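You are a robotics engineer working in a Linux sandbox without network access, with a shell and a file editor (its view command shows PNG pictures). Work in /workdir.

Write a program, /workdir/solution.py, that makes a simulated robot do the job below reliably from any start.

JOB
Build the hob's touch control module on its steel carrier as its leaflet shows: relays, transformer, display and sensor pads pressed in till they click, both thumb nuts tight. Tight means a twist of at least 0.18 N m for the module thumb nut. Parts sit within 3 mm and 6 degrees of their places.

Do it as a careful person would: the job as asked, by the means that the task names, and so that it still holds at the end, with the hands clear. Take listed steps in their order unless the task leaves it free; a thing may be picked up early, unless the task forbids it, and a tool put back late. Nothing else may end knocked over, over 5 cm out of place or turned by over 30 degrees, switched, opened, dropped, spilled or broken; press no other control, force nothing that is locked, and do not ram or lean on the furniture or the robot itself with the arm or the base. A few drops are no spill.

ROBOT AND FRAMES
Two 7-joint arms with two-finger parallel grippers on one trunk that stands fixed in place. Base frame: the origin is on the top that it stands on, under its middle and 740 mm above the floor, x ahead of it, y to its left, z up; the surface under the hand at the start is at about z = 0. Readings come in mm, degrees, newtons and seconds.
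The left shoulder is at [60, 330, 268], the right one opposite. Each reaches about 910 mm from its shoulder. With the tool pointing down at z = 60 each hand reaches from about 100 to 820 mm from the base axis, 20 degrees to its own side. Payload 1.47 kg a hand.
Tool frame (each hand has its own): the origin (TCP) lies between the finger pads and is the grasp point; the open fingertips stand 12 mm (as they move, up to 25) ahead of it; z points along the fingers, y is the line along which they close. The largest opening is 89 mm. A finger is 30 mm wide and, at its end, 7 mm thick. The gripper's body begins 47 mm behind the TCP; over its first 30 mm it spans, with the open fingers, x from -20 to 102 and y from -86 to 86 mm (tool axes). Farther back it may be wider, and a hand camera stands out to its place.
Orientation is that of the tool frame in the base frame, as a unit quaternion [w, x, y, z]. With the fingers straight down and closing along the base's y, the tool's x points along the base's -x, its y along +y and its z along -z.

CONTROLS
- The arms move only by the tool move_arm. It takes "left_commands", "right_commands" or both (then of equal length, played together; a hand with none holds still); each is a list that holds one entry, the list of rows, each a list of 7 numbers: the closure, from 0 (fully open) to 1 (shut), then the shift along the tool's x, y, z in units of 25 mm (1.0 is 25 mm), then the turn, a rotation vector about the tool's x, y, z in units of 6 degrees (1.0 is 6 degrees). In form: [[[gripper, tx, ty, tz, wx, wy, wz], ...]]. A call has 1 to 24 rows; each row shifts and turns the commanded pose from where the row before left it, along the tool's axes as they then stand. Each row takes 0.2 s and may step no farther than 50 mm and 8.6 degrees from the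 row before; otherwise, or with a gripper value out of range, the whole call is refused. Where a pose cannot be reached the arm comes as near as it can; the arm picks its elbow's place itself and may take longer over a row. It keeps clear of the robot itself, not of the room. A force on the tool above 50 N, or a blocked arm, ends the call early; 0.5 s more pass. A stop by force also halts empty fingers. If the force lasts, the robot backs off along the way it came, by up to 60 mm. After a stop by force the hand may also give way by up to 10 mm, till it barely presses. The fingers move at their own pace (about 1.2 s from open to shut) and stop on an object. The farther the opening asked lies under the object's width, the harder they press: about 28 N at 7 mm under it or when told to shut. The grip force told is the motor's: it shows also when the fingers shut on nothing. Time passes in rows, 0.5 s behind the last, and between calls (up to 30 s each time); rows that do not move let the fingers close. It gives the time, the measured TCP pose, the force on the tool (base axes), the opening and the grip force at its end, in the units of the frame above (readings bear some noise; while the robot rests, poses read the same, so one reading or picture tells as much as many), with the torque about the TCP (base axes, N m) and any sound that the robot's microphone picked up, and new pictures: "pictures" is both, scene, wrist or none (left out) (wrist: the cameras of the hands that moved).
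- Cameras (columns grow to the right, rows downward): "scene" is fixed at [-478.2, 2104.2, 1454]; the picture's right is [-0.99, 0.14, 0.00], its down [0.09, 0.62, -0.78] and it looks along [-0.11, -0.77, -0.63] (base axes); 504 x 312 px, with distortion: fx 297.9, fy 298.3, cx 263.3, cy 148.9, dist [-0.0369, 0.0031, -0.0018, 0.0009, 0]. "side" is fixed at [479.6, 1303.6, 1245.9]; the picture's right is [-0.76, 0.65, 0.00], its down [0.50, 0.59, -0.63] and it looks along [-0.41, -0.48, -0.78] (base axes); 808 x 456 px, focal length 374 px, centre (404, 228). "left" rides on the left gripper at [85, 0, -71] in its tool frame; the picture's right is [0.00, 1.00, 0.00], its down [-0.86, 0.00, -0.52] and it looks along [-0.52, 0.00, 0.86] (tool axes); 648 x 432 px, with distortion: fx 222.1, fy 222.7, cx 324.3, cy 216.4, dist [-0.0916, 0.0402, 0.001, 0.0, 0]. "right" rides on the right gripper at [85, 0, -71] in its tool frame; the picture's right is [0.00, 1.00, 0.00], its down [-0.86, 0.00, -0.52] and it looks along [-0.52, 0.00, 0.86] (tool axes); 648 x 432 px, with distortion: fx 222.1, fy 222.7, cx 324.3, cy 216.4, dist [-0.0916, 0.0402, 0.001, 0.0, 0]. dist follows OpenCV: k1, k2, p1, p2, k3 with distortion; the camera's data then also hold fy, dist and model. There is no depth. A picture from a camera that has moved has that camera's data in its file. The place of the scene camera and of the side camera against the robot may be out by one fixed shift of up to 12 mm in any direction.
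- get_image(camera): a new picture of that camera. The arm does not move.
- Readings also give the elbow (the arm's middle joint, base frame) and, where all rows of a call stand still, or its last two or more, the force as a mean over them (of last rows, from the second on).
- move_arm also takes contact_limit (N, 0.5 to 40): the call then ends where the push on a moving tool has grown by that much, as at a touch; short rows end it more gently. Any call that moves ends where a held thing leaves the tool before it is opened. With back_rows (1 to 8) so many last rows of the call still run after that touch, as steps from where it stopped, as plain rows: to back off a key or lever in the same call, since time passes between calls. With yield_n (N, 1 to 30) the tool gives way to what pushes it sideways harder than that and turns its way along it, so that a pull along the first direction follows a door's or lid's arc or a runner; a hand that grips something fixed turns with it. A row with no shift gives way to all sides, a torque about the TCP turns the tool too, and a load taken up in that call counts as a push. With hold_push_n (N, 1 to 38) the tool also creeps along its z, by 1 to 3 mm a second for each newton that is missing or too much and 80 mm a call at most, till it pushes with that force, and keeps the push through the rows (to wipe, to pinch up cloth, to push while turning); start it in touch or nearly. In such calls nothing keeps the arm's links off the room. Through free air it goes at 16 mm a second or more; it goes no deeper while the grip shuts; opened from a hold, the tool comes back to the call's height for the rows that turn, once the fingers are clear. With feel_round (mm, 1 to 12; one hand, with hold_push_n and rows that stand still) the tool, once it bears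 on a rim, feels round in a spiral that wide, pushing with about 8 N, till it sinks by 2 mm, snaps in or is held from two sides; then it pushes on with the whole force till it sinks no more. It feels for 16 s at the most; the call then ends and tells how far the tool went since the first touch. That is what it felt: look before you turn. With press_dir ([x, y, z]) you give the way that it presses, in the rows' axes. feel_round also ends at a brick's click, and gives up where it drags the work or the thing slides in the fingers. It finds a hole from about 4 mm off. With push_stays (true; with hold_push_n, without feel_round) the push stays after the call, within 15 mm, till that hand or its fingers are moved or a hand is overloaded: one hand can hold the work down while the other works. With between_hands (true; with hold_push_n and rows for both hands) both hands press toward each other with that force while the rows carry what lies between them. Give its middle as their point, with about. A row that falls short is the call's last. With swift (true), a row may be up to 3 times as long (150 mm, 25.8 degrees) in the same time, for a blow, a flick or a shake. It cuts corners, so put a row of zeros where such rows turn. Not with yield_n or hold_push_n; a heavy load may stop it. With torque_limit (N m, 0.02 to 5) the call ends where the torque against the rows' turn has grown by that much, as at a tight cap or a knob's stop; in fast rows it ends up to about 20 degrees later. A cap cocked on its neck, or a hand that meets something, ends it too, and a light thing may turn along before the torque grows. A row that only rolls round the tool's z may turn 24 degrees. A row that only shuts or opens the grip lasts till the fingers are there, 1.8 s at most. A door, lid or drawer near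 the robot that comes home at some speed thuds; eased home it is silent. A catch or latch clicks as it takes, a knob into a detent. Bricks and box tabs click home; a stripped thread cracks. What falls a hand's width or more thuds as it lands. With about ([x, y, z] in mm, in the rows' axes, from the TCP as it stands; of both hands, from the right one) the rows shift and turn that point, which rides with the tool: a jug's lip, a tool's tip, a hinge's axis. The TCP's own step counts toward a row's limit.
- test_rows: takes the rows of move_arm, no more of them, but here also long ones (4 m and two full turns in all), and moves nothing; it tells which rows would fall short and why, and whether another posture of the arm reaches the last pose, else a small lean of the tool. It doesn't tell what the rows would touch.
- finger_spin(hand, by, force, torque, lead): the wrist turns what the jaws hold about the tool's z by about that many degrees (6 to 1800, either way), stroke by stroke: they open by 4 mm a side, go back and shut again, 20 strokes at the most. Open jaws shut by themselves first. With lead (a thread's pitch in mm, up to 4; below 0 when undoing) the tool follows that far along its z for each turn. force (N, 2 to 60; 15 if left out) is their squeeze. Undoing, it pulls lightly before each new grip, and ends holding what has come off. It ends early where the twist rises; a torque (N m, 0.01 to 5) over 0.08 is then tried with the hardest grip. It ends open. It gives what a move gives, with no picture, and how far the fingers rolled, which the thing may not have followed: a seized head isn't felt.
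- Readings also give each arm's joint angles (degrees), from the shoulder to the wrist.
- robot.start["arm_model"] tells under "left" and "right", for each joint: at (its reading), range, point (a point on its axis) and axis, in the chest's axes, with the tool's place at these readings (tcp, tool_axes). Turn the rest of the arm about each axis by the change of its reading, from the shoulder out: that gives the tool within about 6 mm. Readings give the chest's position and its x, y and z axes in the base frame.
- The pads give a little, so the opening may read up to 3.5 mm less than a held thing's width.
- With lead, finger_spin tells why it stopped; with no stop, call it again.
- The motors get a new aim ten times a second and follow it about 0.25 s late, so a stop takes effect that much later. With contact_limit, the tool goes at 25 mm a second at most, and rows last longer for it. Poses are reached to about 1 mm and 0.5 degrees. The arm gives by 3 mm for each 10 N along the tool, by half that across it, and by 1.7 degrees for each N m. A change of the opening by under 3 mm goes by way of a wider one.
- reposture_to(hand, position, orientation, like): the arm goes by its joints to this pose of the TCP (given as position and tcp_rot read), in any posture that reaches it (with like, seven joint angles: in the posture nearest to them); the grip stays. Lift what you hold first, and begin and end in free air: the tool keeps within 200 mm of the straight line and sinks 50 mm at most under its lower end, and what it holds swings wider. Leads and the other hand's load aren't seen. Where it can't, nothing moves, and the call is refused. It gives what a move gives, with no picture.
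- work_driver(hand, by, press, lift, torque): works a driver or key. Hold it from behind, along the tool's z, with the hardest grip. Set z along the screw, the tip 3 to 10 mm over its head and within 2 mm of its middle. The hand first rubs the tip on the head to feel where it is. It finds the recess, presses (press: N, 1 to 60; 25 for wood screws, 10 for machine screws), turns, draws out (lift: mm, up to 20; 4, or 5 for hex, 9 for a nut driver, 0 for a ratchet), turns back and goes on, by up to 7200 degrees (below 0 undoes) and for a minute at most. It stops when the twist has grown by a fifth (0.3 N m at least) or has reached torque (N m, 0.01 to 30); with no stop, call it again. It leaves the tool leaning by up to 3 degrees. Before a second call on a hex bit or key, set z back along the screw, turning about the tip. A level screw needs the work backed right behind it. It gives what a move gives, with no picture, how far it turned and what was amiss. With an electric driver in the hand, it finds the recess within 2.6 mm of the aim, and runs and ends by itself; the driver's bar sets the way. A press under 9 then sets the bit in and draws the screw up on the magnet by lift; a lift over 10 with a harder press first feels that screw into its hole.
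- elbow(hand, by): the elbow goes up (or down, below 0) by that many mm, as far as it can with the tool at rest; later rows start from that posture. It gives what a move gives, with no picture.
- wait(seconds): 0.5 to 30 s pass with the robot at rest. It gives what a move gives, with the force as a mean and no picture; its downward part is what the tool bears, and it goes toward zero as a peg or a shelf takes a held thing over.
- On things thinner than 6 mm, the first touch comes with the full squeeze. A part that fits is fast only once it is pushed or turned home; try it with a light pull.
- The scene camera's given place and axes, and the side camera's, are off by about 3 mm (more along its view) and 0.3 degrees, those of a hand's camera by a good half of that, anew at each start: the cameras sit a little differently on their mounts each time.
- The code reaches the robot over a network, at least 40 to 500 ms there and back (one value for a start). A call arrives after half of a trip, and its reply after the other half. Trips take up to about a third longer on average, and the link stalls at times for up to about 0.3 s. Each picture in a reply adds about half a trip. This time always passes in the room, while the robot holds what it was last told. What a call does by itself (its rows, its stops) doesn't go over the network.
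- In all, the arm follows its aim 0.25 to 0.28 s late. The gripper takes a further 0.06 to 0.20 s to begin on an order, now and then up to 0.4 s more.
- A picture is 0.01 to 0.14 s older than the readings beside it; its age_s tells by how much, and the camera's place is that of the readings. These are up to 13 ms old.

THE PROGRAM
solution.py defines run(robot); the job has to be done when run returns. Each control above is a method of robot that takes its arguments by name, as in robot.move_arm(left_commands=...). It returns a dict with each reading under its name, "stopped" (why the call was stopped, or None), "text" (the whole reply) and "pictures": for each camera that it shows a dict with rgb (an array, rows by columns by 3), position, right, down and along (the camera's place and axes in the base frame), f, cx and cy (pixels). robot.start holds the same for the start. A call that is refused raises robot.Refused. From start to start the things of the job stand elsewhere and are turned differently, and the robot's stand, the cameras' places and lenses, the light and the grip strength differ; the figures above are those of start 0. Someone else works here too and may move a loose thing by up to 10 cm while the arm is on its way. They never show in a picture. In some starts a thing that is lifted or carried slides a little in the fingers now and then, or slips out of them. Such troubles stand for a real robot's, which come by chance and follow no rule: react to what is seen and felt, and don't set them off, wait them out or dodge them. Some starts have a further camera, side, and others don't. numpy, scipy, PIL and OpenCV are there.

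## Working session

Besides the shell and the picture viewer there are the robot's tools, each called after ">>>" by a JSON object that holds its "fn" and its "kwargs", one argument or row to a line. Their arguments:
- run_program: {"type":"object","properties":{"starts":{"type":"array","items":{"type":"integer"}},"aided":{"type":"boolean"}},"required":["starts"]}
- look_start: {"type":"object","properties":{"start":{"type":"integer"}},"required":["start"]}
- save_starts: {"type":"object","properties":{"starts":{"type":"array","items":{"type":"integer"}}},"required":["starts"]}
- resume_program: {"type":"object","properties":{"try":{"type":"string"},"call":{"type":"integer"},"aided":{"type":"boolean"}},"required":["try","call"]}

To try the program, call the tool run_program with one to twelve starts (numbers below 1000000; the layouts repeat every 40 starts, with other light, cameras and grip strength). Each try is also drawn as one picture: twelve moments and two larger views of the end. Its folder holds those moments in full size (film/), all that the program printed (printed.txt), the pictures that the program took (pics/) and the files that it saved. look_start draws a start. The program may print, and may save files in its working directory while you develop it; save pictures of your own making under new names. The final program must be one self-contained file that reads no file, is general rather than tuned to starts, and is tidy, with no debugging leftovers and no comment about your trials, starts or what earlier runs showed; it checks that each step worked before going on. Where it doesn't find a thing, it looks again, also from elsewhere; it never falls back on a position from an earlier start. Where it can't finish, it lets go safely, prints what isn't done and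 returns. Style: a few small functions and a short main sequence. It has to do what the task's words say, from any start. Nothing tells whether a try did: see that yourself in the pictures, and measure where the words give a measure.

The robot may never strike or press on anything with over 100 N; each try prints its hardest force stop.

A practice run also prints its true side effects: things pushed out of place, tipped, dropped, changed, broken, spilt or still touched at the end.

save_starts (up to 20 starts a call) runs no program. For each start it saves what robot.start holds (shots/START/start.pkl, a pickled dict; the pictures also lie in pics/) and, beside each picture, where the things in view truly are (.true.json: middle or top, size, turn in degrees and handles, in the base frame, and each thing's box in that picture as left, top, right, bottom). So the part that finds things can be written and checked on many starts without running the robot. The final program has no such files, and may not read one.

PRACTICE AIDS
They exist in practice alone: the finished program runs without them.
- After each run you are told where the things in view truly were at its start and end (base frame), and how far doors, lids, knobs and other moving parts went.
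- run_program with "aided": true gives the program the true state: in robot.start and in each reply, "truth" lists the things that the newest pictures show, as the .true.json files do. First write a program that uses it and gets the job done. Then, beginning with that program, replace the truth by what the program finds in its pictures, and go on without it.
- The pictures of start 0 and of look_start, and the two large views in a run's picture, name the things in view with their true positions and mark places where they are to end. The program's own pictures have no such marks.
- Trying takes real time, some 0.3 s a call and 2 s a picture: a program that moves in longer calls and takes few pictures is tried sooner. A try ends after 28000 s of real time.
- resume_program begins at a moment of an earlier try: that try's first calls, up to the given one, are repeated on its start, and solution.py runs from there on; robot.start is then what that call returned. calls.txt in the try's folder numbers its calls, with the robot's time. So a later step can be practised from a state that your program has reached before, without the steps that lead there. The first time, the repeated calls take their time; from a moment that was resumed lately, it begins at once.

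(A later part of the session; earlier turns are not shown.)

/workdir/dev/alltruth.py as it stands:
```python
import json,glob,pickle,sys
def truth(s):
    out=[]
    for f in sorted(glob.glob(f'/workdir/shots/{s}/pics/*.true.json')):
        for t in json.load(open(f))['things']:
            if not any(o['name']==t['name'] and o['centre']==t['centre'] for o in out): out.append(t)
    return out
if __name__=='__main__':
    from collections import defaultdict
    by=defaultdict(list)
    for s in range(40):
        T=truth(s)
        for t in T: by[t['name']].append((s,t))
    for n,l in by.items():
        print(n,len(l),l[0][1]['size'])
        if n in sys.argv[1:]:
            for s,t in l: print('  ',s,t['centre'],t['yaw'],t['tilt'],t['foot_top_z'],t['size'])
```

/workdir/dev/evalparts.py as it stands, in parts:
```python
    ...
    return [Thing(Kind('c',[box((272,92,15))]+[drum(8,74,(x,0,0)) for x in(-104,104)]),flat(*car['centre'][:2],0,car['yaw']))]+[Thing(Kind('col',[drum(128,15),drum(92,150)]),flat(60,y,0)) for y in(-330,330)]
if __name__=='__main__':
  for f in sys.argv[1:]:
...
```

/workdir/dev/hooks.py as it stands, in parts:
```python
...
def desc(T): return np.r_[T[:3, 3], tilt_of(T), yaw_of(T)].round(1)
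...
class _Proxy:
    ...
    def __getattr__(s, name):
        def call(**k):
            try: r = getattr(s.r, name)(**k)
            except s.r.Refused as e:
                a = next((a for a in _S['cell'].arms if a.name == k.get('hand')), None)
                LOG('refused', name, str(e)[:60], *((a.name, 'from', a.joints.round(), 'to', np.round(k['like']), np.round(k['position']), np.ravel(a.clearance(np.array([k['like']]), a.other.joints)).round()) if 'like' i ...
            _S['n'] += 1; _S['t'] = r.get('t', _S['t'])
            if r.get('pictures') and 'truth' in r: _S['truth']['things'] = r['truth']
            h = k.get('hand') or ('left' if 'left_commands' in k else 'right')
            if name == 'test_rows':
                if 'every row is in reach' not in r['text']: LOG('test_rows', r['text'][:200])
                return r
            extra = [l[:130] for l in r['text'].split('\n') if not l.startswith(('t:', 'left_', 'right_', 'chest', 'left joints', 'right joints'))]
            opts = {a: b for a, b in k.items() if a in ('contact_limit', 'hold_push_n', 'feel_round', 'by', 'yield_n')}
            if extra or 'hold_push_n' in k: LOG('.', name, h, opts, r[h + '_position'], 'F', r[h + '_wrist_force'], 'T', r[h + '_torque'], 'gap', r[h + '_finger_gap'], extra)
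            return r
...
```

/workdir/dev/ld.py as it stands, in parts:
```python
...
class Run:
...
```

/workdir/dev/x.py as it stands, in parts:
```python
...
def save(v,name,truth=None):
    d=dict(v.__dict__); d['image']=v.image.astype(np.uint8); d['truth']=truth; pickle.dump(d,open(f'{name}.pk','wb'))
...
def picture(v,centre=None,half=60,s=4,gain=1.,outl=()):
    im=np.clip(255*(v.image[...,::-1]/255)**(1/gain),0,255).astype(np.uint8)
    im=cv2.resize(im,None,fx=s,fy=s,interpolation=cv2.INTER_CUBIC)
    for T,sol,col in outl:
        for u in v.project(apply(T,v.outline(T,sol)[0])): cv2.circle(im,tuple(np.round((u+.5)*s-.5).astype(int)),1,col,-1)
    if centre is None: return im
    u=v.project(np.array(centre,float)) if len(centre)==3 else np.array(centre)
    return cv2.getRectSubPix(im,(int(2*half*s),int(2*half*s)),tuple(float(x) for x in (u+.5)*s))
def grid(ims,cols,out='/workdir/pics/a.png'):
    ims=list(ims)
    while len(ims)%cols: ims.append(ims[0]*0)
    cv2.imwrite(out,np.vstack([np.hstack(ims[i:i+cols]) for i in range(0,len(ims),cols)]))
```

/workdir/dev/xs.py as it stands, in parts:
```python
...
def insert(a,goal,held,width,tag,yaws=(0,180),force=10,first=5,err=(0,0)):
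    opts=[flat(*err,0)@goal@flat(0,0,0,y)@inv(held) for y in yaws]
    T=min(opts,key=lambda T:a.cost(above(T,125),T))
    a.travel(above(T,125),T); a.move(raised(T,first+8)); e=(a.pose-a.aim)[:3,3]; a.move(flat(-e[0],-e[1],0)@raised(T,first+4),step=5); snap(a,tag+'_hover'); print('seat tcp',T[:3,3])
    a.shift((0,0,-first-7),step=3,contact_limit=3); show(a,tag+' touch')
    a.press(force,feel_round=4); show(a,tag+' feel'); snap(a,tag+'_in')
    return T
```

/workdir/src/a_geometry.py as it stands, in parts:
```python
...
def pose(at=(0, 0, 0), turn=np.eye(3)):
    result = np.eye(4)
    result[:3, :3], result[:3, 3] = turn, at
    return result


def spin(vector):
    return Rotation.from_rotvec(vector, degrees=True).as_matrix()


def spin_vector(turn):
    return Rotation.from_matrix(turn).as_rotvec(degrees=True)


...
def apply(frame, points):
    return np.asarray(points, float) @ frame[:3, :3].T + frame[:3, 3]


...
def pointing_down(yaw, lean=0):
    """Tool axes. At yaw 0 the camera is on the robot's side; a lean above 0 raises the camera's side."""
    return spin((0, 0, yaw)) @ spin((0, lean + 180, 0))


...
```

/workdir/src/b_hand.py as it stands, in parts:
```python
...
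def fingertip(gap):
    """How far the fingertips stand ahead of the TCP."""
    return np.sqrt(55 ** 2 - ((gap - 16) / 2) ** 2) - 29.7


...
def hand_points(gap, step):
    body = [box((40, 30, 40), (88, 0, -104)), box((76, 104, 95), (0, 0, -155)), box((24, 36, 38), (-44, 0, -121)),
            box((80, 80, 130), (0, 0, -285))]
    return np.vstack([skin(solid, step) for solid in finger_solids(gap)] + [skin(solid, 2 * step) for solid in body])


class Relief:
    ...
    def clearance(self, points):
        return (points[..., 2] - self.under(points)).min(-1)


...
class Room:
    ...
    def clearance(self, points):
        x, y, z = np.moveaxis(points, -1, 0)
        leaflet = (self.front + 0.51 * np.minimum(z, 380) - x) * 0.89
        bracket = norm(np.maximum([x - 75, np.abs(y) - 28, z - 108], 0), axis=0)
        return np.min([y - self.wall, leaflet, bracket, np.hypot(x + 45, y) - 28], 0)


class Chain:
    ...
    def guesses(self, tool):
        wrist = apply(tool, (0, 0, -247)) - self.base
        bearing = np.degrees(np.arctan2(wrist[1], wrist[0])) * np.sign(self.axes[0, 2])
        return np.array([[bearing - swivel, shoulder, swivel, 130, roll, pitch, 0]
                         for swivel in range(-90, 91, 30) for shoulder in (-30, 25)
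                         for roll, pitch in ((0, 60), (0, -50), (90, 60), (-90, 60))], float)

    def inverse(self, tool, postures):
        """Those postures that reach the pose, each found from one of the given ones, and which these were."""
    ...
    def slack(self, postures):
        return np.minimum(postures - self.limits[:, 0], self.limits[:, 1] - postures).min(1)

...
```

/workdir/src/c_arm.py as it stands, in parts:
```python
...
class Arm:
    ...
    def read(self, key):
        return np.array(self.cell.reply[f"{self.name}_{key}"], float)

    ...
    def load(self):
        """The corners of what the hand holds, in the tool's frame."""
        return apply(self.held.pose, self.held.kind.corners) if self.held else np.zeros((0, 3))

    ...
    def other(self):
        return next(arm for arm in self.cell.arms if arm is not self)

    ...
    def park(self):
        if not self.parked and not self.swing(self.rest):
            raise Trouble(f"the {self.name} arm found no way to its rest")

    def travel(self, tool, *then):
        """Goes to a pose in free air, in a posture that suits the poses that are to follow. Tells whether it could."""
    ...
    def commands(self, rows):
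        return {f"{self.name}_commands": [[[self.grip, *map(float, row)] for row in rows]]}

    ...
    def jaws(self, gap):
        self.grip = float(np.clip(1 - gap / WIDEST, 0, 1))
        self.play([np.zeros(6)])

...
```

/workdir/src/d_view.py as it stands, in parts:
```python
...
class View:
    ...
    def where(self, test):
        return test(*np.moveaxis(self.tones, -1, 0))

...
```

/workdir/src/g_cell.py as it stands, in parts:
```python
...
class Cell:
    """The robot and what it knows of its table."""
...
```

```bash
cd /workdir; ls runs/030_start0 | head -30; sed -n 1,12p runs/030_start0/calls.txt | cut -c1-300; grep -n -i "refus" runs/030_start0/calls.txt | head -3 | cut -c1-600; python - <<'E'
import pickle
d=pickle.load(open('shots/0/start.pkl','rb'))
print(d['arm_model'])
E
```

```text
calls.txt
film
film.png
log.txt
pics
printed.txt
solution.py
views.pk
1 1.1 s move_arm
2 2.0 s move_arm
3 4.4 s reposture_to
4 7.1 s reposture_to
5 9.4 s reposture_to
6 10.4 s move_arm
7 11.3 s move_arm
8 13.0 s reposture_to
9 14.1 s move_arm
10 14.9 s move_arm
11 17.8 s reposture_to
12 18.8 s move_arm
{'left': {'at': [50.84, -17.5, -13.13, 121.7, -4.04, 75.41, -140.67], 'range': [[-175.0, 175.0], [-116.0, 118.0], [-175.0, 175.0], [-3.0, 181.0], [-175.0, 175.0], [-95.0, 178.0], [-175.0, 175.0]], 'point': [[60.0, 330.0, 0.0], [60.0, 330.0, 0.0], [4.4, 398.3, 279.5], [44.4, 368.0, 294.9], [319.4, 149.9, 283.4], [319.4, 149.9, 283.4], [378.2, 101.8, 186.3]], 'axis': [[0.0, 0.0, -1.0], [0.7753, 0.6315, 0.0], [0.1899, -0.2331, -0.9537], [0.6183, 0.783, -0.0683], [-0.7487, 0.6131, 0.252], [0.6336, 0.7737, -0.0001], [0.0001, 0.0, 1.0]], 'slides': [False, False, False, False, False, False, False], 'tcp': [378.1, 101.8, 36.5], 'tool_axes': [[-1.0, -0.0003, 0.0001], [-0.0003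, 1.0, 0.0], [-0.0001, 0.0, -1.0]]}, 'right': {'at': [34.56, -19.65, -12.9, 128.15, -4.55, 71.1, -156.16], 'range': [[-175.0, 175.0], [-116.0, 118.0], [-175.0, 175.0], [-3.0, 181.0], [-175.0, 175.0], [-95.0, 178.0], [-175.0, 175.0]], 'point': [[60.0, -330.0, 0.0], [60.0, -330.0, 0.0], [-21.1, -385.9, 276.0], [25.2, -368.2, 293.2], [346.9, -232.6, 255.3], [346.9, -232.6, 255.3], [416.4, -201.9, 158.3]], 'axis': [[0.0, 0.0, 1.0], [-0.5672, 0.8236, 0.0], [-0.2769, -0.1907, 0.9418], [-0.3797, 0.9221, 0.0751], [0.8652, 0.3827, -0.324], [-0.4045, 0.9145, 0.0], [0.0, 0.0, -1.0]], 'slides': [False, False, False, False, False, False, False], 'tcp': [416.4, -201.9, 8.5], 'tool_axes': [[-1.0, -0.0004, 0.0], [-0.0004, 1.0, 0.0], [0.0, 0.0, -1.0]]}}
```

```bash
cd /workdir; cat > /tmp/ref.py <<'E'
import re,glob,numpy as np,collections,sys
np.set_printoptions(linewidth=200,suppress=True,precision=0)
rows=[]
for f in sorted(glob.glob(f'runs/{sys.argv[1]}_start*/log.txt')):
    for l in open(f):
        if 'refused reposture_to' in l:
            m=re.findall(r'\[([^\]]*)\]',l)
            a=[np.array(x.split(),float) for x in m]
            rows.append((f.split('/')[1],l.split()[0],'left' if ' left from' in l else 'right',a[0],a[1],a[2],a[3]))
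R=[r for r in rows if r[3][5]>25 and r[4][5]>25]
print(len(rows),len(R), np.histogram([r[6][1] for r in R],[-50,0,10,15,20,25,30,35,40,60,500])[0])
done=set()
for r in R:
    k=(r[0],r[2],tuple(np.round(r[4]/25)))
    if r[6][1]>25 and k not in done:
        done.add(k); 
        if len(done)<25: print(r[0][4:],r[1],r[2],r[3],r[4],r[5],r[6])
print(len(done))
R=[r for r in rows if r[3][5]<-25 and r[4][5]<-25]
print('neg',len(R), np.histogram([r[6][1] for r in R],[-50,0,10,15,20,25,30,35,40,60,500])[0])
E
python /tmp/ref.py 030; cat /tmp/plan.py
```

```text
1233 54 [ 0 14 14 11  1  2  1  1  5  5]
start13 708 right [ 74.  -2. -70.  49.   6.  91.  -2.] [ 89.  21. -91.  72. -39.  26. -24.] [ 670. -194.  765.] [ 55. 300.]
start18 583 right [  -3.   38.   95.  138.  -47.   56. -146.] [ 26.  15.  59. 102. -27.  59. -94.] [202. 226. 275.] [105.  71.]
start28 145 right [ 67.   6.   8. 125. -13.  52. -67.] [  76.   53.   -1.   55.   -7.   66. -132.] [265. 362. 140.] [79. 49.]
start28 145 right [ 67.   6.   8. 125. -13.  52. -67.] [  71.   31.    3.   88.  -10.   59. -101.] [254. 261. 159.] [115.  51.]
start28 145 right [ 67.   6.   8. 125. -13.  52. -67.] [  66.   55.   20.   54.  -26.   68. -125.] [265. 362. 140.] [109.  49.]
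start28 145 right [ 67.   6.   8. 125. -13.  52. -67.] [ 66.  31.  14.  87. -20.  60. -97.] [231. 269. 160.] [120.  33.]
start28 145 right [ 67.   6.   8. 125. -13.  52. -67.] [  59.   43.   30.   73.  -35.   68. -107.] [238. 316. 163.] [132.  27.]
start28 145 right [ 67.   6.   8. 125. -13.  52. -67.] [  59.   39.   25.   81.  -33.   62. -105.] [250. 293. 143.] [133.  42.]
start28 145 right [ 67.   6.   8. 125. -13.  52. -67.] [ 54.  37.  37.  73. -42.  75. -99.] [258. 296. 238.] [144.  35.]
start28 146 right [ 62.  24.  18.  87. -34.  78. -87.] [  51.   67.   62.   51.  -64.   81. -114.] [265. 362. 140.] [136.  49.]
10
neg 433 [  0 205 136  66  23   1   0   0   1   1]
"""offline check of the planners on the true layouts"""
import sys; sys.path.insert(0,'/workdir/dev')
from x import *
from alltruth import truth
class R:
    Refused=Exception
def kind_of(t):
    return next((k for k in (RELAY,TRANSFORMER,SPACER,NUT,DISPLAY,PAD,CARRIER,POWER_BOARD,TOUCH_BOARD,MAT) if k.name in t['name']),None)
def make(s):
    r=R(); r.start=pickle.load(open(f'/workdir/shots/{s}/start.pkl','rb')); c=Cell(r)
    for t in truth(s):
        k=kind_of(t)
        if k is None: continue
        x,y,z=t['centre']
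        if k is CARRIER: c.origin=flat(x,y,0,t['yaw'])
        elif k in BOARDS: c.plates[k]=Thing(k,flat(x,y,24,t['yaw']))
        elif k is MAT: c.plates[k]=Thing(k,flat(x,y,0,t['yaw']))
        else:
            turn=spin((0,0,t['yaw']))@spin((0,t['tilt'],0) if k is not DISPLAY else (t['tilt'],0,0)); low=((k.corners-k.middle)@turn.T)[:,2].min()
            lvl=9 if t['foot_top_z'][0]>5 else 0
            c.parts.append(Thing(k,pose((x,y,lvl-low),turn)@pose(-k.middle)))
    return c
got=[]
def take(cell,arm,part,grip,width): got.append((arm,grip,width)); arm.held=Thing(part.kind,inv(grip)); return True
def set_down(cell,arm,tool):
    th=Thing(arm.held.kind,tool@arm.held.pose); got.append(tool); arm.held=None; return th
import x; x.take=take; x.set_down=set_down; Arm.approach=lambda s,t:True
for s in map(int,sys.argv[1:]):
    c=make(s); seats={k:[] for k,_,_ in STEPS}
    for i,(k,xx,z) in enumerate(STEPS):
        t0=time.time()
        P=[c.plates[k]] if k in c.plates else sorted([p for p in c.parts if p.kind is k],key=lambda p:tilt_of(p.pose))
        if P:
            p=P[0]; got.clear(); a=tilt_of(p.pose)<4 and take_for_seat(c,p,flat(xx,0,z))
            if not a:
                m=k not in BOARDS and stand_in_the_open(c,p)
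                if m:
                    arm,g,w=got[0]; T=p.pose@g; held=apply(inv(g),(0,0,np.mean(k.waist)))
                    print(s,k.name,p.middle.round(),'tilt',round(tilt_of(p.pose)),arm.name,'lean',round(180-tilt_of(T)),'off/depth',held[0].round(),(fingertip(w)-held[2]).round(1),'-> lean',round(180-tilt_of(got[1])),m.middle.round(),'tilt',round(tilt_of(m.pose)),f'{time.time()-t0:.1f}s')
                else: print(s,k.name,p.middle.round(),round(tilt_of(p.pose)),'seat',(c.origin@flat(xx,0,z))[:2,3].round(),'NO WAY',f'{time.time()-t0:.1f}s')
            for arm in c.arms: arm.held=None
            c.forget(p)
        c.fitted.append((k,flat(xx,0,z)))
```

```bash
cd /workdir; sed -i "s/('t:', 'left_', 'right_', 'chest', 'left joints', 'right joints')/('t:', 'left_', 'right_', 'chest', 'left joints', 'right joints', 'head')/" dev/hooks.py
cat > dev/lg.sh <<'E'
#!/bin/bash
# lg.sh run from to [width]: compact log between calls
awk -v a=$2 -v b=$3 '$1>=a && $1<=b' /workdir/runs/$1/log.txt | grep -v "head pan" | awk '{ if ($3=="refused") {r++; next} if (r) {print "   (" r " refused)"; r=0} print }' | sed -E 's/ +/ /g' | cut -c1-${4:-210}
E
chmod +x dev/lg.sh; for s in 2 18 28 36; do echo == $s; grep -E "^ *[0-9]+ +[0-9.]+ +(! install|=== DONE)" runs/030_start$s/log.txt | sed -E 's/ +/ /g; s/real.*//' | cut -c1-90 | tr '\n' ';'; echo; done
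```

```text
== 2
 116 215.8 === DONE 1 power board ; 241 433.1 === DONE 2 relay ; 328 610.0 === DONE 3 relay ; 360 666.6 ! install the right arm was stopped on its way; 441 828.3 ! install the left arm was stopped on its way; 528 990.0 === DONE 4 relay ; 576 1071.4 === DONE 5 relay ; 617 1139.4 === DONE 6 transformer ; 659 1206.6 === DONE 7 spacer ; 706 1288.1 === DONE 8 spacer ; 762 1380.7 === DONE 9 touch board ; 791 1441.7 ! install the right arm was stopped on its way; 975 1934.0 === DONE 10 thumb nut ;1005 1989.4 ! install the seat of the thumb nut is out of reach;1085 2167.9 ! install the seat of the thumb nut is out of reach;1164 2336.1 ! install the seat of the thumb nut is out of reach;1242 2508.5 ! install the seat of the thumb nut is out of reach;1387 2947.5 === DONE 11 thumb nut ;1433 3024.2 === DONE 12 display ;1514 3203.9 ! install there is no way to grip the sensor pad;1657 3467.3 === DONE 13 sensor pad ;1703 3542.9 === DONE 14 sensor pad ;1757 3664.3 ! install there is no way to grip the sensor pad;1874 3898.3 ! install there is no way to grip the sensor pad;1990 4130.4 ! install there is no way to grip the sensor pad;2088 4345.0 ! install there is no way to grip the sensor pad;2183 4547.0 ! install there is no way to grip the sensor pad;2299 4787.9 ! install there is no way to grip the sensor pad;
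== 18
 107 202.3 === DONE 1 power board ; 188 339.6 === DONE 2 relay ; 202 363.8 ! install there is no way to grip the relay; 443 782.1 === DONE 3 relay ; 518 915.3 === DONE 4 relay ; 531 942.7 ! install there is no way to grip the relay; 582 1051.3 ! install there is no way to grip the relay; 634 1159.2 ! install there is no way to grip the relay; 699 1296.5 ! install there is no way to grip the relay; 750 1406.3 ! install there is no way to grip the relay; 802 1511.6 ! install there is no way to grip the relay;
== 28
 92 183.7 ! install the seat of the power board is out of reach; 191 354.2 === DONE 1 power board ; 247 450.6 === DONE 2 relay ; 330 596.8 === DONE 3 relay ; 365 654.9 === DONE 4 relay ; 411 731.0 === DONE 5 relay ; 459 809.0 === DONE 6 transformer ; 503 889.4 === DONE 7 spacer ; 543 980.3 === DONE 8 spacer ; 596 1060.9 === DONE 9 touch board ; 641 1151.5 ! install there is no way to grip the thumb nut; 728 1321.0 ! install there is no way to grip the thumb nut; 811 1483.9 ! install there is no way to grip the thumb nut; 894 1650.5 ! install there is no way to grip the thumb nut; 997 1856.5 ! install there is no way to grip the thumb nut;1083 2031.0 ! install there is no way to grip the thumb nut;
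== 36
 99 221.2 === DONE 1 power board ; 165 356.7 ! install the right arm was stopped on its way; 289 599.9 === DONE 2 relay ; 373 762.1 === DONE 3 relay ; 410 839.3 === DONE 4 relay ; 454 927.1 === DONE 5 relay ; 490 996.2 === DONE 6 transformer ; 534 1082.2 === DONE 7 spacer ; 572 1159.5 === DONE 8 spacer ; 624 1257.7 === DONE 9 touch board ; 667 1489.5 === DONE 10 thumb nut ;
```

```bash
cd /workdir; dev/lg.sh 030_start18 188 203; echo; dev/lg.sh 030_start18 518 532; echo; dev/lg.sh 030_start28 596 642
```

```text
 188 339.6 let_go relay [278.2 226.5 38.2] tilt 0 yaw -91.2 | TRUE blue relay [278.0, 227.0, 37.0] tilt 0 yaw -91.0 off 0.5
 188 339.6 < install None cpu 11.3
 188 339.6 === DONE 2 relay real 499 cpu 43
 189 341.0 > install relay [-45. 0. 27. 0. 0.]
 189 341.0 > examine [70.5 47.7 11.8]
 202 363.8 < sharpen (relay [71.1 46.6 10. ] tilt 0 yaw 25.9 | TRUE blue relay [71.0, 47.0, 10.0] tilt 0 yaw 25.0 off 0.4, 0.58, 0.11) cpu 1.1
 202 363.8 marks [None, None, None, None] views [193, 198, 202]
 202 363.8 < examine relay [71.1 46.6 10. ] tilt 0 yaw 25.9 | TRUE blue relay [71.0, 47.0, 10.0] tilt 0 yaw 25.0 off 0.4 cpu 3.7
 202 363.8 < take_for_seat None cpu 0.0
 202 363.8 > stand_in_the_open relay [71.1 46.6 10. ] tilt 0 yaw 25.9 | TRUE blue relay [71.0, 47.0, 10.0] tilt 0 yaw 25.0 off 0.4
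 202 363.8 < stand_in_the_open None cpu 0.6
 202 363.8 ! install there is no way to grip the relay
 203 367.5 > survey

 518 915.3 let_go relay [276.9 167.7 38.2] tilt 0 yaw -91.7 | TRUE blue relay [277.0, 168.0, 37.0] tilt 0 yaw -93.0 off 0.3
 518 915.3 < install None cpu 12.9
 518 915.3 === DONE 4 relay real 1211 cpu 113
 519 916.7 > install relay [15. 0. 27. 0. 0.]
 519 916.7 > examine [70.7 47.3 12.1]
 531 942.7 < sharpen (relay [71. 46.6 10. ] tilt 0 yaw 25.3 | TRUE blue relay [71.0, 47.0, 10.0] tilt 0 yaw 25.0 off 0.4, 0.58, 0.12) cpu 1.1
 531 942.7 marks [None, None, None, None] views [523, 527, 531]
 531 942.7 < examine relay [71. 46.6 10. ] tilt 0 yaw 25.3 | TRUE blue relay [71.0, 47.0, 10.0] tilt 0 yaw 25.0 off 0.4 cpu 3.7
 531 942.7 < take_for_seat None cpu 0.0
 531 942.7 > stand_in_the_open relay [71. 46.6 10. ] tilt 0 yaw 25.3 | TRUE blue relay [71.0, 47.0, 10.0] tilt 0 yaw 25.0 off 0.4
 531 942.7 < stand_in_the_open None cpu 0.8
 531 942.7 ! install there is no way to grip the relay
 532 946.6 > survey

 596 1060.9 let_go touch board [226.1 92.4 62.1] tilt 0 yaw -164.6 | TRUE green touch board [226.0, 92.0, 62.0] tilt 0 yaw -165.0 off 0.4
 596 1060.9 < install None cpu 5.1
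 596 1060.9 === DONE 9 touch board real 1471 cpu 108
 597 1062.0 > install thumb nut [-104. 0. 60. 0. 0.]
 597 1062.0 > examine [ 155.4 -392.9 12.7]
 (7 refused)
 619 1107.7 < sharpen (thumb nut [ 155.5 -393.2 7. ] tilt 0 yaw 145.0 | TRUE module thumb nut [156.0, -393.0, 7.0] tilt 0 yaw -49.0 off 0.6, 0.80, 0.48) cpu 1.0
 619 1107.7 marks [None] views [606, 615, 619]
 619 1107.7 < examine thumb nut [ 155.5 -393.2 7. ] tilt 0 yaw 145.0 | TRUE module thumb nut [156.0, -393.0, 7.0] tilt 0 yaw -49.0 off 0.6 cpu 8.5
 619 1107.7 > take right thumb nut [ 155.5 -393.2 7. ] tilt 0 yaw 145.0 | TRUE module thumb nut [156.0, -393.0, 7.0] tilt 0 yaw -49.0 off 0.6 [ -0. 0. 30.6 180. 150. ] 26
 (2 refused)
 622 1117.3 < take False cpu 0.2
 622 1117.3 < take_for_seat None cpu 2.1
 622 1117.3 > stand_in_the_open thumb nut [ 155.5 -393.2 7. ] tilt 0 yaw 145.0 | TRUE module thumb nut [156.0, -393.0, 7.0] tilt 0 yaw -49.0 off 0.6
 622 1117.3 > take right thumb nut [ 155.5 -393.2 7. ] tilt 0 yaw 145.0 | TRUE module thumb nut [156.0, -393.0, 7.0] tilt 0 yaw -49.0 off 0.6 [ -1.7 1. 28.5 174. 150. ] 26
 (2 refused)
 624 1124.0 < take False cpu 0.1
 624 1124.0 > take right thumb nut [ 155.5 -393.2 7. ] tilt 0 yaw 145.0 | TRUE module thumb nut [156.0, -393.0, 7.0] tilt 0 yaw -49.0 off 0.6 [ -1.7 -2.9 28.3 170. 60. ] 26
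 627 1127.7 test_rows right hand would fall short: row 1, 2, 3, 4 (row 1: the arm would meet the robot's body; short by 22.0 mm and 0.0 degrees; no clear posture reaches the last pose from here; it does with th
 627 1127.7 < take False cpu 0.1
 627 1127.7 > take right thumb nut [ 155.5 -393.2 7. ] tilt 0 yaw 145.0 | TRUE module thumb nut [156.0, -393.0, 7.0] tilt 0 yaw -49.0 off 0.6 [ -0. 0. 28.6 180. 150. ] 26
 (2 refused)
 630 1132.5 < take False cpu 0.2
 630 1132.5 > take right thumb nut [ 155.5 -393.2 7. ] tilt 0 yaw 145.0 | TRUE module thumb nut [156.0, -393.0, 7.0] tilt 0 yaw -49.0 off 0.6 [ -1.7 2.9 28.3 170. -60. ] 26
 634 1138.9 test_rows right hand would fall short: row 1, 2, 3, 4 (row 1: the arm would meet the robot's body; short by 21.0 mm and 0.0 degrees; no clear posture reaches the last pose from here; it does with th
 634 1138.9 < take False cpu 0.3
 634 1138.9 > take right thumb nut [ 155.5 -393.2 7. ] tilt 0 yaw 145.0 | TRUE module thumb nut [156.0, -393.0, 7.0] tilt 0 yaw -49.0 off 0.6 [ -1. 1.7 28.5 174. 120. ] 26
 (2 refused)
 637 1144.5 < take False cpu 0.2
 637 1144.5 > take right thumb nut [ 155.5 -393.2 7. ] tilt 0 yaw 145.0 | TRUE module thumb nut [156.0, -393.0, 7.0] tilt 0 yaw -49.0 off 0.6 [ 0. 0. 28.6 180. 60. ] 26
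 (4 refused)
 639 1147.2 < take False cpu 0.2
 639 1147.2 > take right thumb nut [ 155.5 -393.2 7. ] tilt 0 yaw 145.0 | TRUE module thumb nut [156.0, -393.0, 7.0] tilt 0 yaw -49.0 off 0.6 [ -1. -1.7 28.5 174. -120. ] 26
 640 1149.1 < take False cpu 0.9
 640 1149.1 > take right thumb nut [ 155.5 -393.2 7. ] tilt 0 yaw 145.0 | TRUE module thumb nut [156.0, -393.0, 7.0] tilt 0 yaw -49.0 off 0.6 [ -0. -0. 28.6 180. -120. ] 26
 641 1151.5 < take False cpu 0.9
 641 1151.5 < stand_in_the_open None cpu 11.3
 641 1151.5 ! install there is no way to grip the thumb nut
 642 1153.4 > survey
```

```bash
cd /workdir; ls dev; ls runs/030_start18/pics | sed -n '1,400p' | grep -E "^0?(19|20)" | head; sed -n 1,60p dev/x.py
```

```text
__pycache__
alltruth.py
base.py
build.py
calib1.py
cfg.json
collect.py
dims.py
ed.py
edge.py
evalparts.py
exp.py
hooks.py
kin.py
ld.py
lg.sh
mont.py
room.py
showpk.py
vis.py
x.py
xs.py
192_right.json
192_right.png
199_right.json
199_right.png
203_right.json
203_right.png
"""experiment support on top of the real core"""
import sys,pickle,glob,os,time
for _f in sorted(glob.glob('/workdir/src/[a-z]_*.py')):
    exec(compile(open(_f).read(),_f,'exec'),globals())
np.set_printoptions(precision=2,suppress=True,linewidth=160)
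def desc(T): return np.r_[T[:3,3],Rotation.from_matrix(T[:3,:3]).as_euler('xyz',degrees=True)]
class XCell:
    def __init__(s,robot,wall=-490,front=528):
        s.robot=robot; s.reply=robot.start; s.room=Room(wall,front)
        if 'arm_model' not in robot.start:
            st=pickle.load(open('/workdir/shots/0/start.pkl','rb')); robot.start['arm_model']=st['arm_model']; robot.start['chest position']=st['chest position']
        s.arms=[Arm(s,'left'),Arm(s,'right')]; s.left,s.right=s.arms
        for a in s.arms: a.grip=0. if a.gap>85 else (1. if a.read('grasp_force')>3 else 1-a.gap/89)
def show(a,tag=''):
    r=a.cell.reply; h=a.name
    known=('t:','left_','right_','chest','left joints','right joints')
    print(tag,r['t'],np.array(r[h+'_position']),'F',r[h+'_wrist_force'],'T',r[h+'_torque'],'gap',r[h+'_finger_gap'],r[h+'_grasp_force'],[l[:150] for l in r['text'].split('\n') if not l.startswith(known)])
def snap(a,name):
    v=a.look(); a.cell.truth=a.cell.reply.get('truth'); save(v,name,a.cell.truth); return v
def save(v,name,truth=None):
    d=dict(v.__dict__); d['image']=v.image.astype(np.uint8); d['truth']=truth; pickle.dump(d,open(f'{name}.pk','wb'))
def load(f,mount=None):
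    d=pickle.load(open(f,'rb')); v=View.__new__(View); v.__dict__.update(d); v.image=v.image.astype(np.float32)
    if mount is not None: v.mount=mount
    return v
def tr(c,n): print('   truth',[(t['centre'],t['yaw'],t['tilt'],t['foot_top_z']) for t in c.truth if n in t['name']])
def picture(v,centre=None,half=60,s=4,gain=1.,outl=()):
    im=np.clip(255*(v.image[...,::-1]/255)**(1/gain),0,255).astype(np.uint8)
    im=cv2.resize(im,None,fx=s,fy=s,interpolation=cv2.INTER_CUBIC)
    for T,sol,col in outl:
        for u in v.project(apply(T,v.outline(T,sol)[0])): cv2.circle(im,tuple(np.round((u+.5)*s-.5).astype(int)),1,col,-1)
    if centre is None: return im
    u=v.project(np.array(centre,float)) if len(centre)==3 else np.array(centre)
    return cv2.getRectSubPix(im,(int(2*half*s),int(2*half*s)),tuple(float(x) for x in (u+.5)*s))
def grid(ims,cols,out='/workdir/pics/a.png'):
    ims=list(ims)
    while len(ims)%cols: ims.append(ims[0]*0)
    cv2.imwrite(out,np.vstack([np.hstack(ims[i:i+cols]) for i in range(0,len(ims),cols)]))
```

```bash
cd /workdir/dev; cat ld.py | head -40; python - <<'E'
from ld import *
r=Run('030_start18')
ims=[picture(r(i),(50,30,40),90,2.5,1.5) for i in (193,198,202)]
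for i in (193,198,202): print(desc(r(i).tool), r(i).eye)
grid(ims,3)
E
```

```text
from x import *
from PIL import Image
KINDS={k.name:k for k in list(globals().values()) if isinstance(k,Kind)}
class Run:
    def __init__(s,name):
        s.dir=glob.glob(f'/workdir/runs/*{name}')[-1]; s.meta={}
        with open(s.dir+'/views.pk','rb') as f:
            while True:
                try: d=pickle.load(f)
                except Exception: break
                s.meta[d['id']]=d
        s.files=sorted(f for f in glob.glob(s.dir+'/pics/*.png') if 'left' in f or 'right' in f)
        s.files=[f for f in s.files if not os.path.basename(f).startswith('000')]
        s.files.sort(key=lambda f:int(os.path.basename(f).split('_')[0]))
        s.file=dict(zip([i for i in s.meta if i>0],s.files))
        s.mount={d['hand']:d['mount'] for d in s.meta.values()}
    def __call__(s,i):
        d=s.meta[i]; v=View.__new__(View); v.__dict__.update(d); v.mount=s.mount[d['hand']]
        assert d['hand'] in s.file[i]
        v.image=np.array(Image.open(s.file[i]))[...,:3].astype(np.float32); return v
    def between(s,a,b): return [s(i) for i in s.meta if a<=i<=b and i>0]
def held(v): return Thing(KINDS[v.held[0]],v.tool@v.held[1])
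def true(v,name): return [(t['centre'],t['tilt'],t['yaw']) for t in v.truth if name in t['name']]
[ 81.3   41.81 139.22 179.99  -0.03 149.82] [  7.5   84.45 210.16]
[ 70.67  71.52 110.61 179.84   0.09 -90.02] [ 71.04 -13.87 181.36]
[ 59.53  41.91 139.69 179.9    0.22  30.12] [133.36  85.13 210.25]
```

View /workdir/pics/a.png

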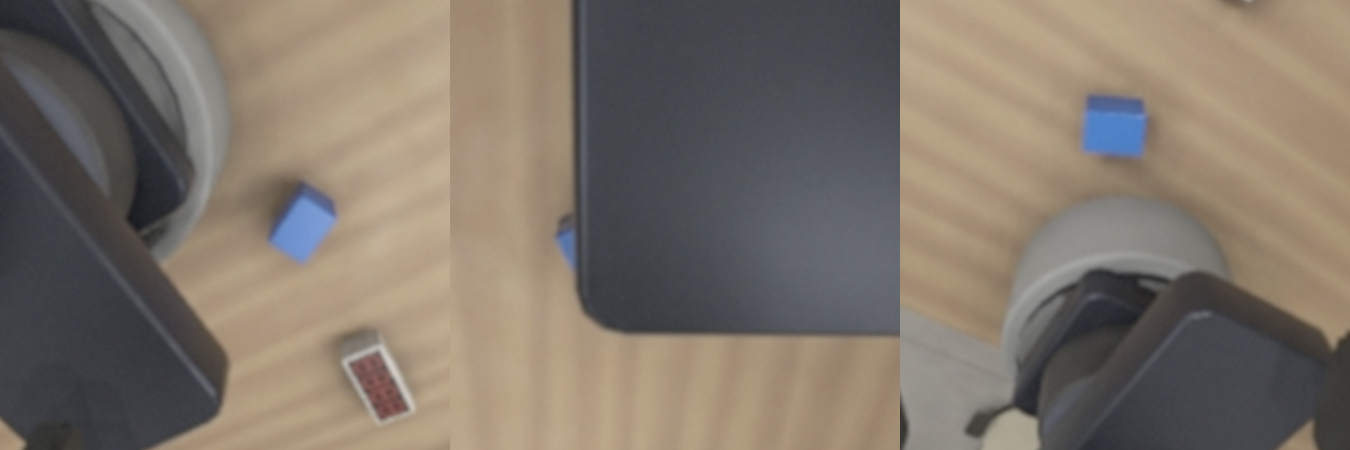

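```bash
cd /workdir; for s in 0 2 8 13 18 27 28 36; do echo "$s: $(grep -c 'head pan' runs/030_start$s/log.txt) $(grep -m1 'head pan' runs/030_start$s/log.txt | sed -E 's/ +/ /g' | cut -c1-220)"; grep -o "head pan[^]]*]" runs/030_start$s/log.txt | sort | uniq -c | sort -rn | head -3; done; python - <<'E'
import pickle
for s in range(40):
    d=pickle.load(open(f'/workdir/shots/{s}/start.pkl','rb'))
    print(s,[(k,d[k]) for k in d if 'head' in k], list(d['pictures']), end=' | ')
E
```

```text
0: 0 
2: 0 
8: 1124  1 1.2 . move_arm left {} [361.1, 151.2, 313.7] F [-0.4, 1.6, -0.3] T [-0.02, 0.0, -0.02] gap 89.3 ['head pan, tilt: [13.7, 63.8]']
   1124 head pan, tilt: [13.7, 63.8]
13: 0 
18: 0 
27: 0 
28: 0 
36: 653  1 1.3 . move_arm left {} [367.9, 133.5, 318.9] F [0.5, -0.3, 0.8] T [0.02, 0.01, 0.0] gap 88.8 ['head pan, tilt: [14.8, 65.9]']
    653 head pan, tilt: [14.8, 65.9]
0 [] ['scene', 'right', 'left', 'side'] | 1 [] ['scene', 'right', 'left', 'side'] | 2 [] ['scene', 'right', 'left', 'side'] | 3 [] ['scene', 'right', 'left', 'side'] | 4 [] ['scene', 'right', 'left', 'side'] | 5 [] ['scene', 'right', 'left', 'side'] | 6 [] ['scene', 'right', 'left', 'side'] | 7 [('head pan, tilt', [16.6, 64.5])] ['scene', 'right', 'left', 'side'] | 8 [('head pan, tilt', [13.7, 63.8])] ['scene', 'right', 'left', 'side'] | 9 [] ['scene', 'right', 'left', 'side'] | 10 [('head pan, tilt', [10.8, 64.3])] ['scene', 'right', 'left', 'side'] | 11 [] ['scene', 'right', 'left', 'side'] | 12 [('head pan, tilt', [9.8, 64.8])] ['scene', 'right', 'left', 'side'] | 13 [] ['scene', 'right', 'left', 'side'] | 14 [] ['scene', 'right', 'left', 'side'] | 15 [] ['scene', 'right', 'left', 'side'] | 16 [] ['scene', 'right', 'left', 'side'] | 17 [] ['scene', 'right', 'left', 'side'] | 18 [] ['scene', 'right',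 'left', 'side'] | 19 [] ['scene', 'right', 'left', 'side'] | 20 [] ['scene', 'right', 'left', 'side'] | 21 [('head pan, tilt', [9.5, 66.2])] ['scene', 'right', 'left', 'side'] | 22 [] ['scene', 'right', 'left', 'side'] | 23 [] ['scene', 'right', 'left', 'side'] | 24 [] ['scene', 'right', 'left', 'side'] | 25 [] ['scene', 'right', 'left', 'side'] | 26 [] ['scene', 'right', 'left', 'side'] | 27 [] ['scene', 'right', 'left', 'side'] | 28 [] ['scene', 'right', 'left', 'side'] | 29 [] ['scene', 'right', 'left', 'side'] | 30 [('head pan, tilt', [11.1, 64.0])] ['scene', 'right', 'left', 'side'] | 31 [('head pan, tilt', [5.4, 64.8])] ['scene', 'right', 'left', 'side'] | 32 [] ['scene', 'right', 'left', 'side'] | 33 [] ['scene', 'right', 'left', 'side'] | 34 [] ['scene', 'right', 'left', 'side'] | 35 [] ['scene', 'right', 'left', 'side'] | 36 [('head pan, tilt', [14.8, 65.9])] ['scene', 'right', 'left', 'side'] | 37 [] ['scene', 'right', 'left', 'side'] | 38 [('head pan, tilt', [5.8, 64.6])] ['scene', 'right', 'left', 'side'] | 39 [] ['scene', 'right', 'left', 'side'] | 
```

```bash
cd /workdir; cat dev/xs.py | head -20; python - <<'E'
import pickle
for s in (7,8,36):
    d=pickle.load(open(f'/workdir/shots/{s}/start.pkl','rb')); print(s,d['pictures']['scene']['position'])
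E
cat > solution.py <<'E'
import sys; sys.path.insert(0,'/workdir/dev')
from x import *
def run(robot):
    c=Cell(robot); L,R=c.arms; out=[]
    seed=int(abs(robot.start['left_position'][0])*10); rng=np.random.default_rng(seed)
    for arm in (L,R):
        arm.other.park()
        arm.travel(pose((300,-100 if arm is R else 0,140),pointing_down(0)))
        arm.jaws(33)
        for i in range(330):
            if i%3==0: ctr=np.zeros(3); r=rng.uniform(60,130); b=rng.uniform(-100,100)
            else: ctr=R.chain.base; r=rng.uniform(70,190); b=rng.uniform(-100,120)
            for _ in range(30):
                lean=rng.choice([0,-10,-20,25,45,60]); yaw=(b+(180 if lean<0 else 0)+rng.uniform(-90,90)) if lean else rng.uniform(0,360)
                tip=ctr+spin((0,0,b))@(r,0,0)+(0,0,rng.choice([4,8,40]))
                T=pose(tip,pointing_down(yaw,lean))@pose((0,0,-fingertip(33)))
                P,g=arm.chain.inverse(T,arm.chain.guesses(T)); P=(P[g]+180)%360-180
                P=P[(arm.chain.slack(P)>8)&(P[:,5]>20)] if len(P) else P
                if len(P) and arm.clearance(P,arm.other.joints)[1].max()>-25: break
            shift,tw=T[:3,3]-arm.aim[:3,3],spin_vector(arm.aim[:3,:3].T@T[:3,:3])
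            t=robot.test_rows(**arm.commands([np.r_[arm.aim[:3,:3].T@shift/25,tw/6]]))['text']
            out.append((arm.name,T,lean,yaw,t,arm.other.joints))
    pickle.dump(out,open('reach.pk','wb'))
E
```

```text
from x import *
RINGS=[drum(15,0,(x,0,0)) for x in (-104,104)]
PLATE=box((240,56,4),(0,0,-4))
MODEL={'power':[PLATE]+RINGS+[box((20.6,26.6,3),(x,0,0)) for x in (-75,-45,-15,15)]+[box((36.6,32.6,3),(60,0,0))],
 'touch':[PLATE]+RINGS+[drum(21,0,(x,0,0)) for x in (-70,-35,70)]+[box((44.6,22.6,3),(18,0,0))],
 'carrier':[box((269,89.5,0),(0,0,12)),box((249.5,67.3,3),(0,0,12)),box((69.5,12,12),(-70,-38,12))]+[drum(5.8,14,(x,0,60)) for x in (-104,104)],
 'relay':[box((16,22,20))],'pad':[drum(16,15)],'spacer':[drum(15,30),drum(7,0,(0,0,30))],
 'display':[box((37.5,15.4,0),(0,0,14))],'transformer':[box((31.5,27.5,6)),box((31.5,10.3,18),(0,0,6)),box((18,25.2,12),(0,0,8.4))],'nut':[drum(26.3,9,(0,0,5)),drum(6.5,0,(0,0,14))]}
M0=pickle.load(open('/workdir/runs/010_start0/state.pkl','rb'))[0]
M0['left']=np.array([0,0,1.,0,0,0])
def cell(robot):
    c=XCell(robot)
    for a in c.arms: a.mount[:]=M0[a.name]
    return c
def above(T,z=None):
    low=apply(T,hand_points(40,100))[:,2].min()
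    return raised(T,max(20,(z or 110)-low))
def down(a,T):
    a.move(raised(T,12)); e=(a.pose-a.aim)[:3,3]; 
    a.move(flat(-e[0],-e[1],0)@T,step=6,contact_limit=6)
7 [-96.4  19.  775.6]
8 [-94.5  15.9 776.5]
36 [-97.7  16.4 774. ]
```

>>> {"fn": "run_program", "kwargs": {
  "starts": [0,18],
  "aided": true
}}

```text
start 0: the program ran to its end; ended at 237 s after 669 calls; force stops 0; side effects: none; picture: runs/031_start0/film.png
truly, at the start (base frame, mm): module carrier middle [366.0, 106.0, 37.0], turned 164.0 degrees; brown power board middle [319.0, 430.0, 28.0], turned -89.0 degrees; green touch board middle [429.0, 432.0, 29.0], turned -89.0 degrees; white spacer middle [347.0, 254.0, 15.0], turned 169.0 degrees; white spacer middle [302.0, -295.0, 15.0], turned 32.0 degrees; blue relay middle [179.0, -171.0, 10.0], turned -115.0 degrees; blue relay middle [440.0, -340.0, 10.0], turned -56.0 degrees; blue relay middle [223.0, -17.0, 8.0], turned -161.0 degrees; small transformer middle [308.0, -40.0, 21.0], turned 69.0 degrees; digit display middle [277.0, -128.0, 16.0], turned -79.0 degrees; sensor pad middle [188.0, 4.0, 8.0], turned -71.0 degrees; sensor pad middle [459.0, -202.0, 8.0], turned -55.0 degrees; sensor pad middle [485.0, -36.0, 8.0], turned 101.0 degrees; module thumb nut middle [457.0, -91.0, 8.0], turned 168.0 degrees; module thumb nut middle [376.0, -21.0, 7.0], turned 13.0 degrees; leaflet middle [625.0, -267.0, 133.0], turned -90.0 degrees
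truly, at the end (base frame, mm): module carrier middle [366.0, 106.0, 37.0], turned 164.0 degrees; brown power board middle [319.0, 430.0, 28.0], turned -89.0 degrees; green touch board middle [429.0, 432.0, 29.0], turned -89.0 degrees; white spacer middle [347.0, 254.0, 15.0], turned 169.0 degrees; white spacer middle [302.0, -295.0, 15.0], turned 32.0 degrees; blue relay middle [179.0, -171.0, 10.0], turned -115.0 degrees; blue relay middle [440.0, -340.0, 10.0], turned -56.0 degrees; blue relay middle [223.0, -17.0, 8.0], turned -161.0 degrees; blue relay middle [150.0, -53.0, 10.0], turned -71.0 degrees; small transformer middle [308.0, -40.0, 21.0], turned 69.0 degrees; digit display middle [277.0, -128.0, 16.0], turned -79.0 degrees; sensor pad middle [188.0, 4.0, 8.0], turned -71.0 degrees; sensor pad middle [459.0, -202.0, 8.0], turned -55.0 degrees; sensor pad middle [485.0, -36.0, 8.0], turned 101.0 degrees; module thumb nut middle [457.0, -91.0, 8.0], turned 168.0 degrees; module thumb nut middle [376.0, -21.0, 7.0], turned 13.0 degrees

start 18: the program ran to its end; ended at 218 s after 669 calls; force stops 0; side effects: none; picture: runs/031_start18/film.png
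truly, at the start (base frame, mm): module carrier middle [276.0, 152.0, 37.0], turned -91.0 degrees; brown power board middle [288.0, 458.0, 28.0], turned -83.0 degrees; green touch board middle [398.0, 471.0, 29.0], turned -83.0 degrees; white spacer middle [352.0, 159.0, 15.0], turned 101.0 degrees; white spacer middle [407.0, -166.0, 24.0], turned -160.0 degrees; blue relay middle [220.0, -332.0, 10.0], turned -167.0 degrees; blue relay middle [369.0, -333.0, 10.0], turned 106.0 degrees; blue relay middle [347.0, -91.0, 19.0], turned 154.0 degrees; digit display middle [153.0, 38.0, 7.0], turned 177.0 degrees; sensor pad middle [150.0, 164.0, 8.0], turned 153.0 degrees; sensor pad middle [438.0, -268.0, 17.0], turned -163.0 degrees; module thumb nut middle [459.0, -144.0, 9.0], turned -89.0 degrees; module thumb nut middle [457.0, -207.0, 10.0], turned 22.0 degrees; leaflet middle [625.0, 160.0, 133.0], turned -90.0 degrees; ribbed kit board middle [348.0, 465.0, 12.0], turned -83.0 degrees; kit board with a blue mat middle [334.0, -160.0, 11.0], turned -90.0 degrees
truly, at the end (base frame, mm): module carrier middle [276.0, 152.0, 37.0], turned -91.0 degrees; brown power board middle [288.0, 458.0, 28.0], turned -83.0 degrees; green touch board middle [398.0, 471.0, 29.0], turned -83.0 degrees; white spacer middle [352.0, 159.0, 15.0], turned 101.0 degrees; white spacer middle [407.0, -166.0, 24.0], turned -160.0 degrees; blue relay middle [220.0, -332.0, 10.0], turned -167.0 degrees; blue relay middle [369.0, -333.0, 10.0], turned 106.0 degrees; blue relay middle [347.0, -91.0, 19.0], turned 154.0 degrees; small transformer middle [127.0, -195.0, 12.0], turned 58.0 degrees; digit display middle [153.0, 38.0, 7.0], turned 177.0 degrees; sensor pad middle [150.0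, 164.0, 8.0], turned 153.0 degrees; sensor pad middle [438.0, -268.0, 17.0], turned -163.0 degrees; module thumb nut middle [459.0, -144.0, 9.0], turned -89.0 degrees; module thumb nut middle [457.0, -207.0, 10.0], turned 22.0 degrees; kit board with a blue mat middle [334.0, -160.0, 11.0], turned -90.0 degrees; leaflet middle [625.0, -267.0, 133.0], turned -90.0 degrees
```

```bash
cd /workdir/dev; cat > /tmp/reach.py <<'E'
import sys; sys.path.insert(0,'/workdir/dev')
from x import *
import re
class R: Refused=Exception
r=R(); r.start=pickle.load(open('/workdir/shots/0/start.pkl','rb')); c=Cell(r)
D=[d for s in (0,18) for d in pickle.load(open(f'/workdir/runs/031_start{s}/reach.pk','rb'))]
if __name__=='__main__':
    k=Counter(re.sub(r'-?[\d.]+','N',d[4]) for d in D)
    for t,n in k.most_common(12): print(n,t[:330])
E
python /tmp/reach.py
```

```text
663 every row is in reach
129 left hand would fall short: row N (row N: the arm would meet the robot's body; short by N mm and N degrees; no clear posture reaches the last pose from here)
85 right hand would fall short: row N (row N: the arm would meet the robot's body; short by N mm and N degrees; another posture of the arm reaches the last pose)
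79 right hand would fall short: row N (row N: the arm would meet the robot's body; short by N mm and N degrees; no clear posture reaches the last pose from here)
51 right hand would fall short: row N (row N: joint N, N at its end (N is at the shoulder); short by N mm and N degrees; another posture of the arm reaches the last pose)
48 left hand would fall short: row N (row N: joint N at its end (N is at the shoulder); short by N mm and N degrees; another posture of the arm reaches the last pose)
43 right hand would fall short: row N (row N: the arm would meet the robot's body; short by N mm and N degrees; no clear posture reaches the last pose from here; it does with the tool turned by [N, N, N] degrees about the base axes)
41 left hand would fall short: row N (row N: the arm would meet the robot's body; short by N mm and N degrees; no clear posture reaches the last pose from here; it does with the tool turned by [N, N, N] degrees about the base axes)
31 left hand would fall short: row N (row N: the arm would meet the other arm; short by N mm and N degrees; no clear posture reaches the last pose from here)
27 left hand would fall short: row N (row N: joint N at its end (N is at the shoulder); short by N mm and N degrees; no clear posture reaches the last pose from here)
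27 left hand would fall short: row N (row N: the arm is stretched; short by N mm and N degrees; no clear posture reaches the last pose from here)
23 left hand would fall short: row N (row N: the arm would meet the robot's body; short by N mm and N degrees; another posture of the arm reaches the last pose)
```

```bash
cd /workdir/dev; cat > /tmp/reach2.py <<'E'
exec(open('/tmp/reach.py').read().split("if __name__")[0])
import matplotlib; matplotlib.use('Agg'); import matplotlib.pyplot as plt
rows=[]
for name,T,lean,yaw,t,oj in D:
    arm=c.arms[name=='right']; c.reply[name+'_finger_gap']=33
    ok='every row' in t or 'another posture' in t
    P,g=arm.chain.inverse(T,arm.chain.guesses(T)); P=(P[g]+180)%360-180
    P=P[(arm.chain.slack(P)>3)&(P[:,5]>20)] if len(P) else P
    room,body=arm.clearance(P,oj) if len(P) else (np.array([-99]),np.array([-99]))
    tip=apply(T,(0,0,fingertip(33))); pole=norm(tip[:2])<135
    hand=apply(T,hand_points(33,6))
    col=(norm((hand-c.arms[1].chain.base)[:,:2],axis=1)[hand[:,2]<200]).min()
    rows.append((name=='right',pole,ok,body.max(),np.minimum(body,room+25).max(),c.room.clearance(hand).min(),col,lean,*tip,'every row' in t))
A=np.array(rows,float); np.save('/tmp/A.npy',A)
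fig,ax=plt.subplots(1,3,figsize=(15,5))
for a,m,xi,tt in ((ax[0],(A[:,0]==1)&(A[:,1]==0),6,'own arm, column'),(ax[1],(A[:,0]==0)&(A[:,1]==0),6,'other arm, column'),(ax[2],A[:,1]==1,5,'pole')):
    a.scatter(A[m,xi],A[m,3],c=np.where(A[m,11]>0,'g',np.where(A[m,2]>0,'c','r')),s=12); a.set_title(tt); a.grid(); a.set_ylim(-30,80); a.set_ylabel('body')
plt.tight_layout(); plt.savefig('/workdir/pics/a.png',dpi=85)
E
python /tmp/reach2.py
```

```text
Traceback (most recent call last):
  File "/tmp/reach2.py", line 2, in <module>
    import matplotlib; matplotlib.use('Agg'); import matplotlib.pyplot as plt
    ^^^^^^^^^^^^^^^^^
ModuleNotFoundError: No module named 'matplotlib'
```

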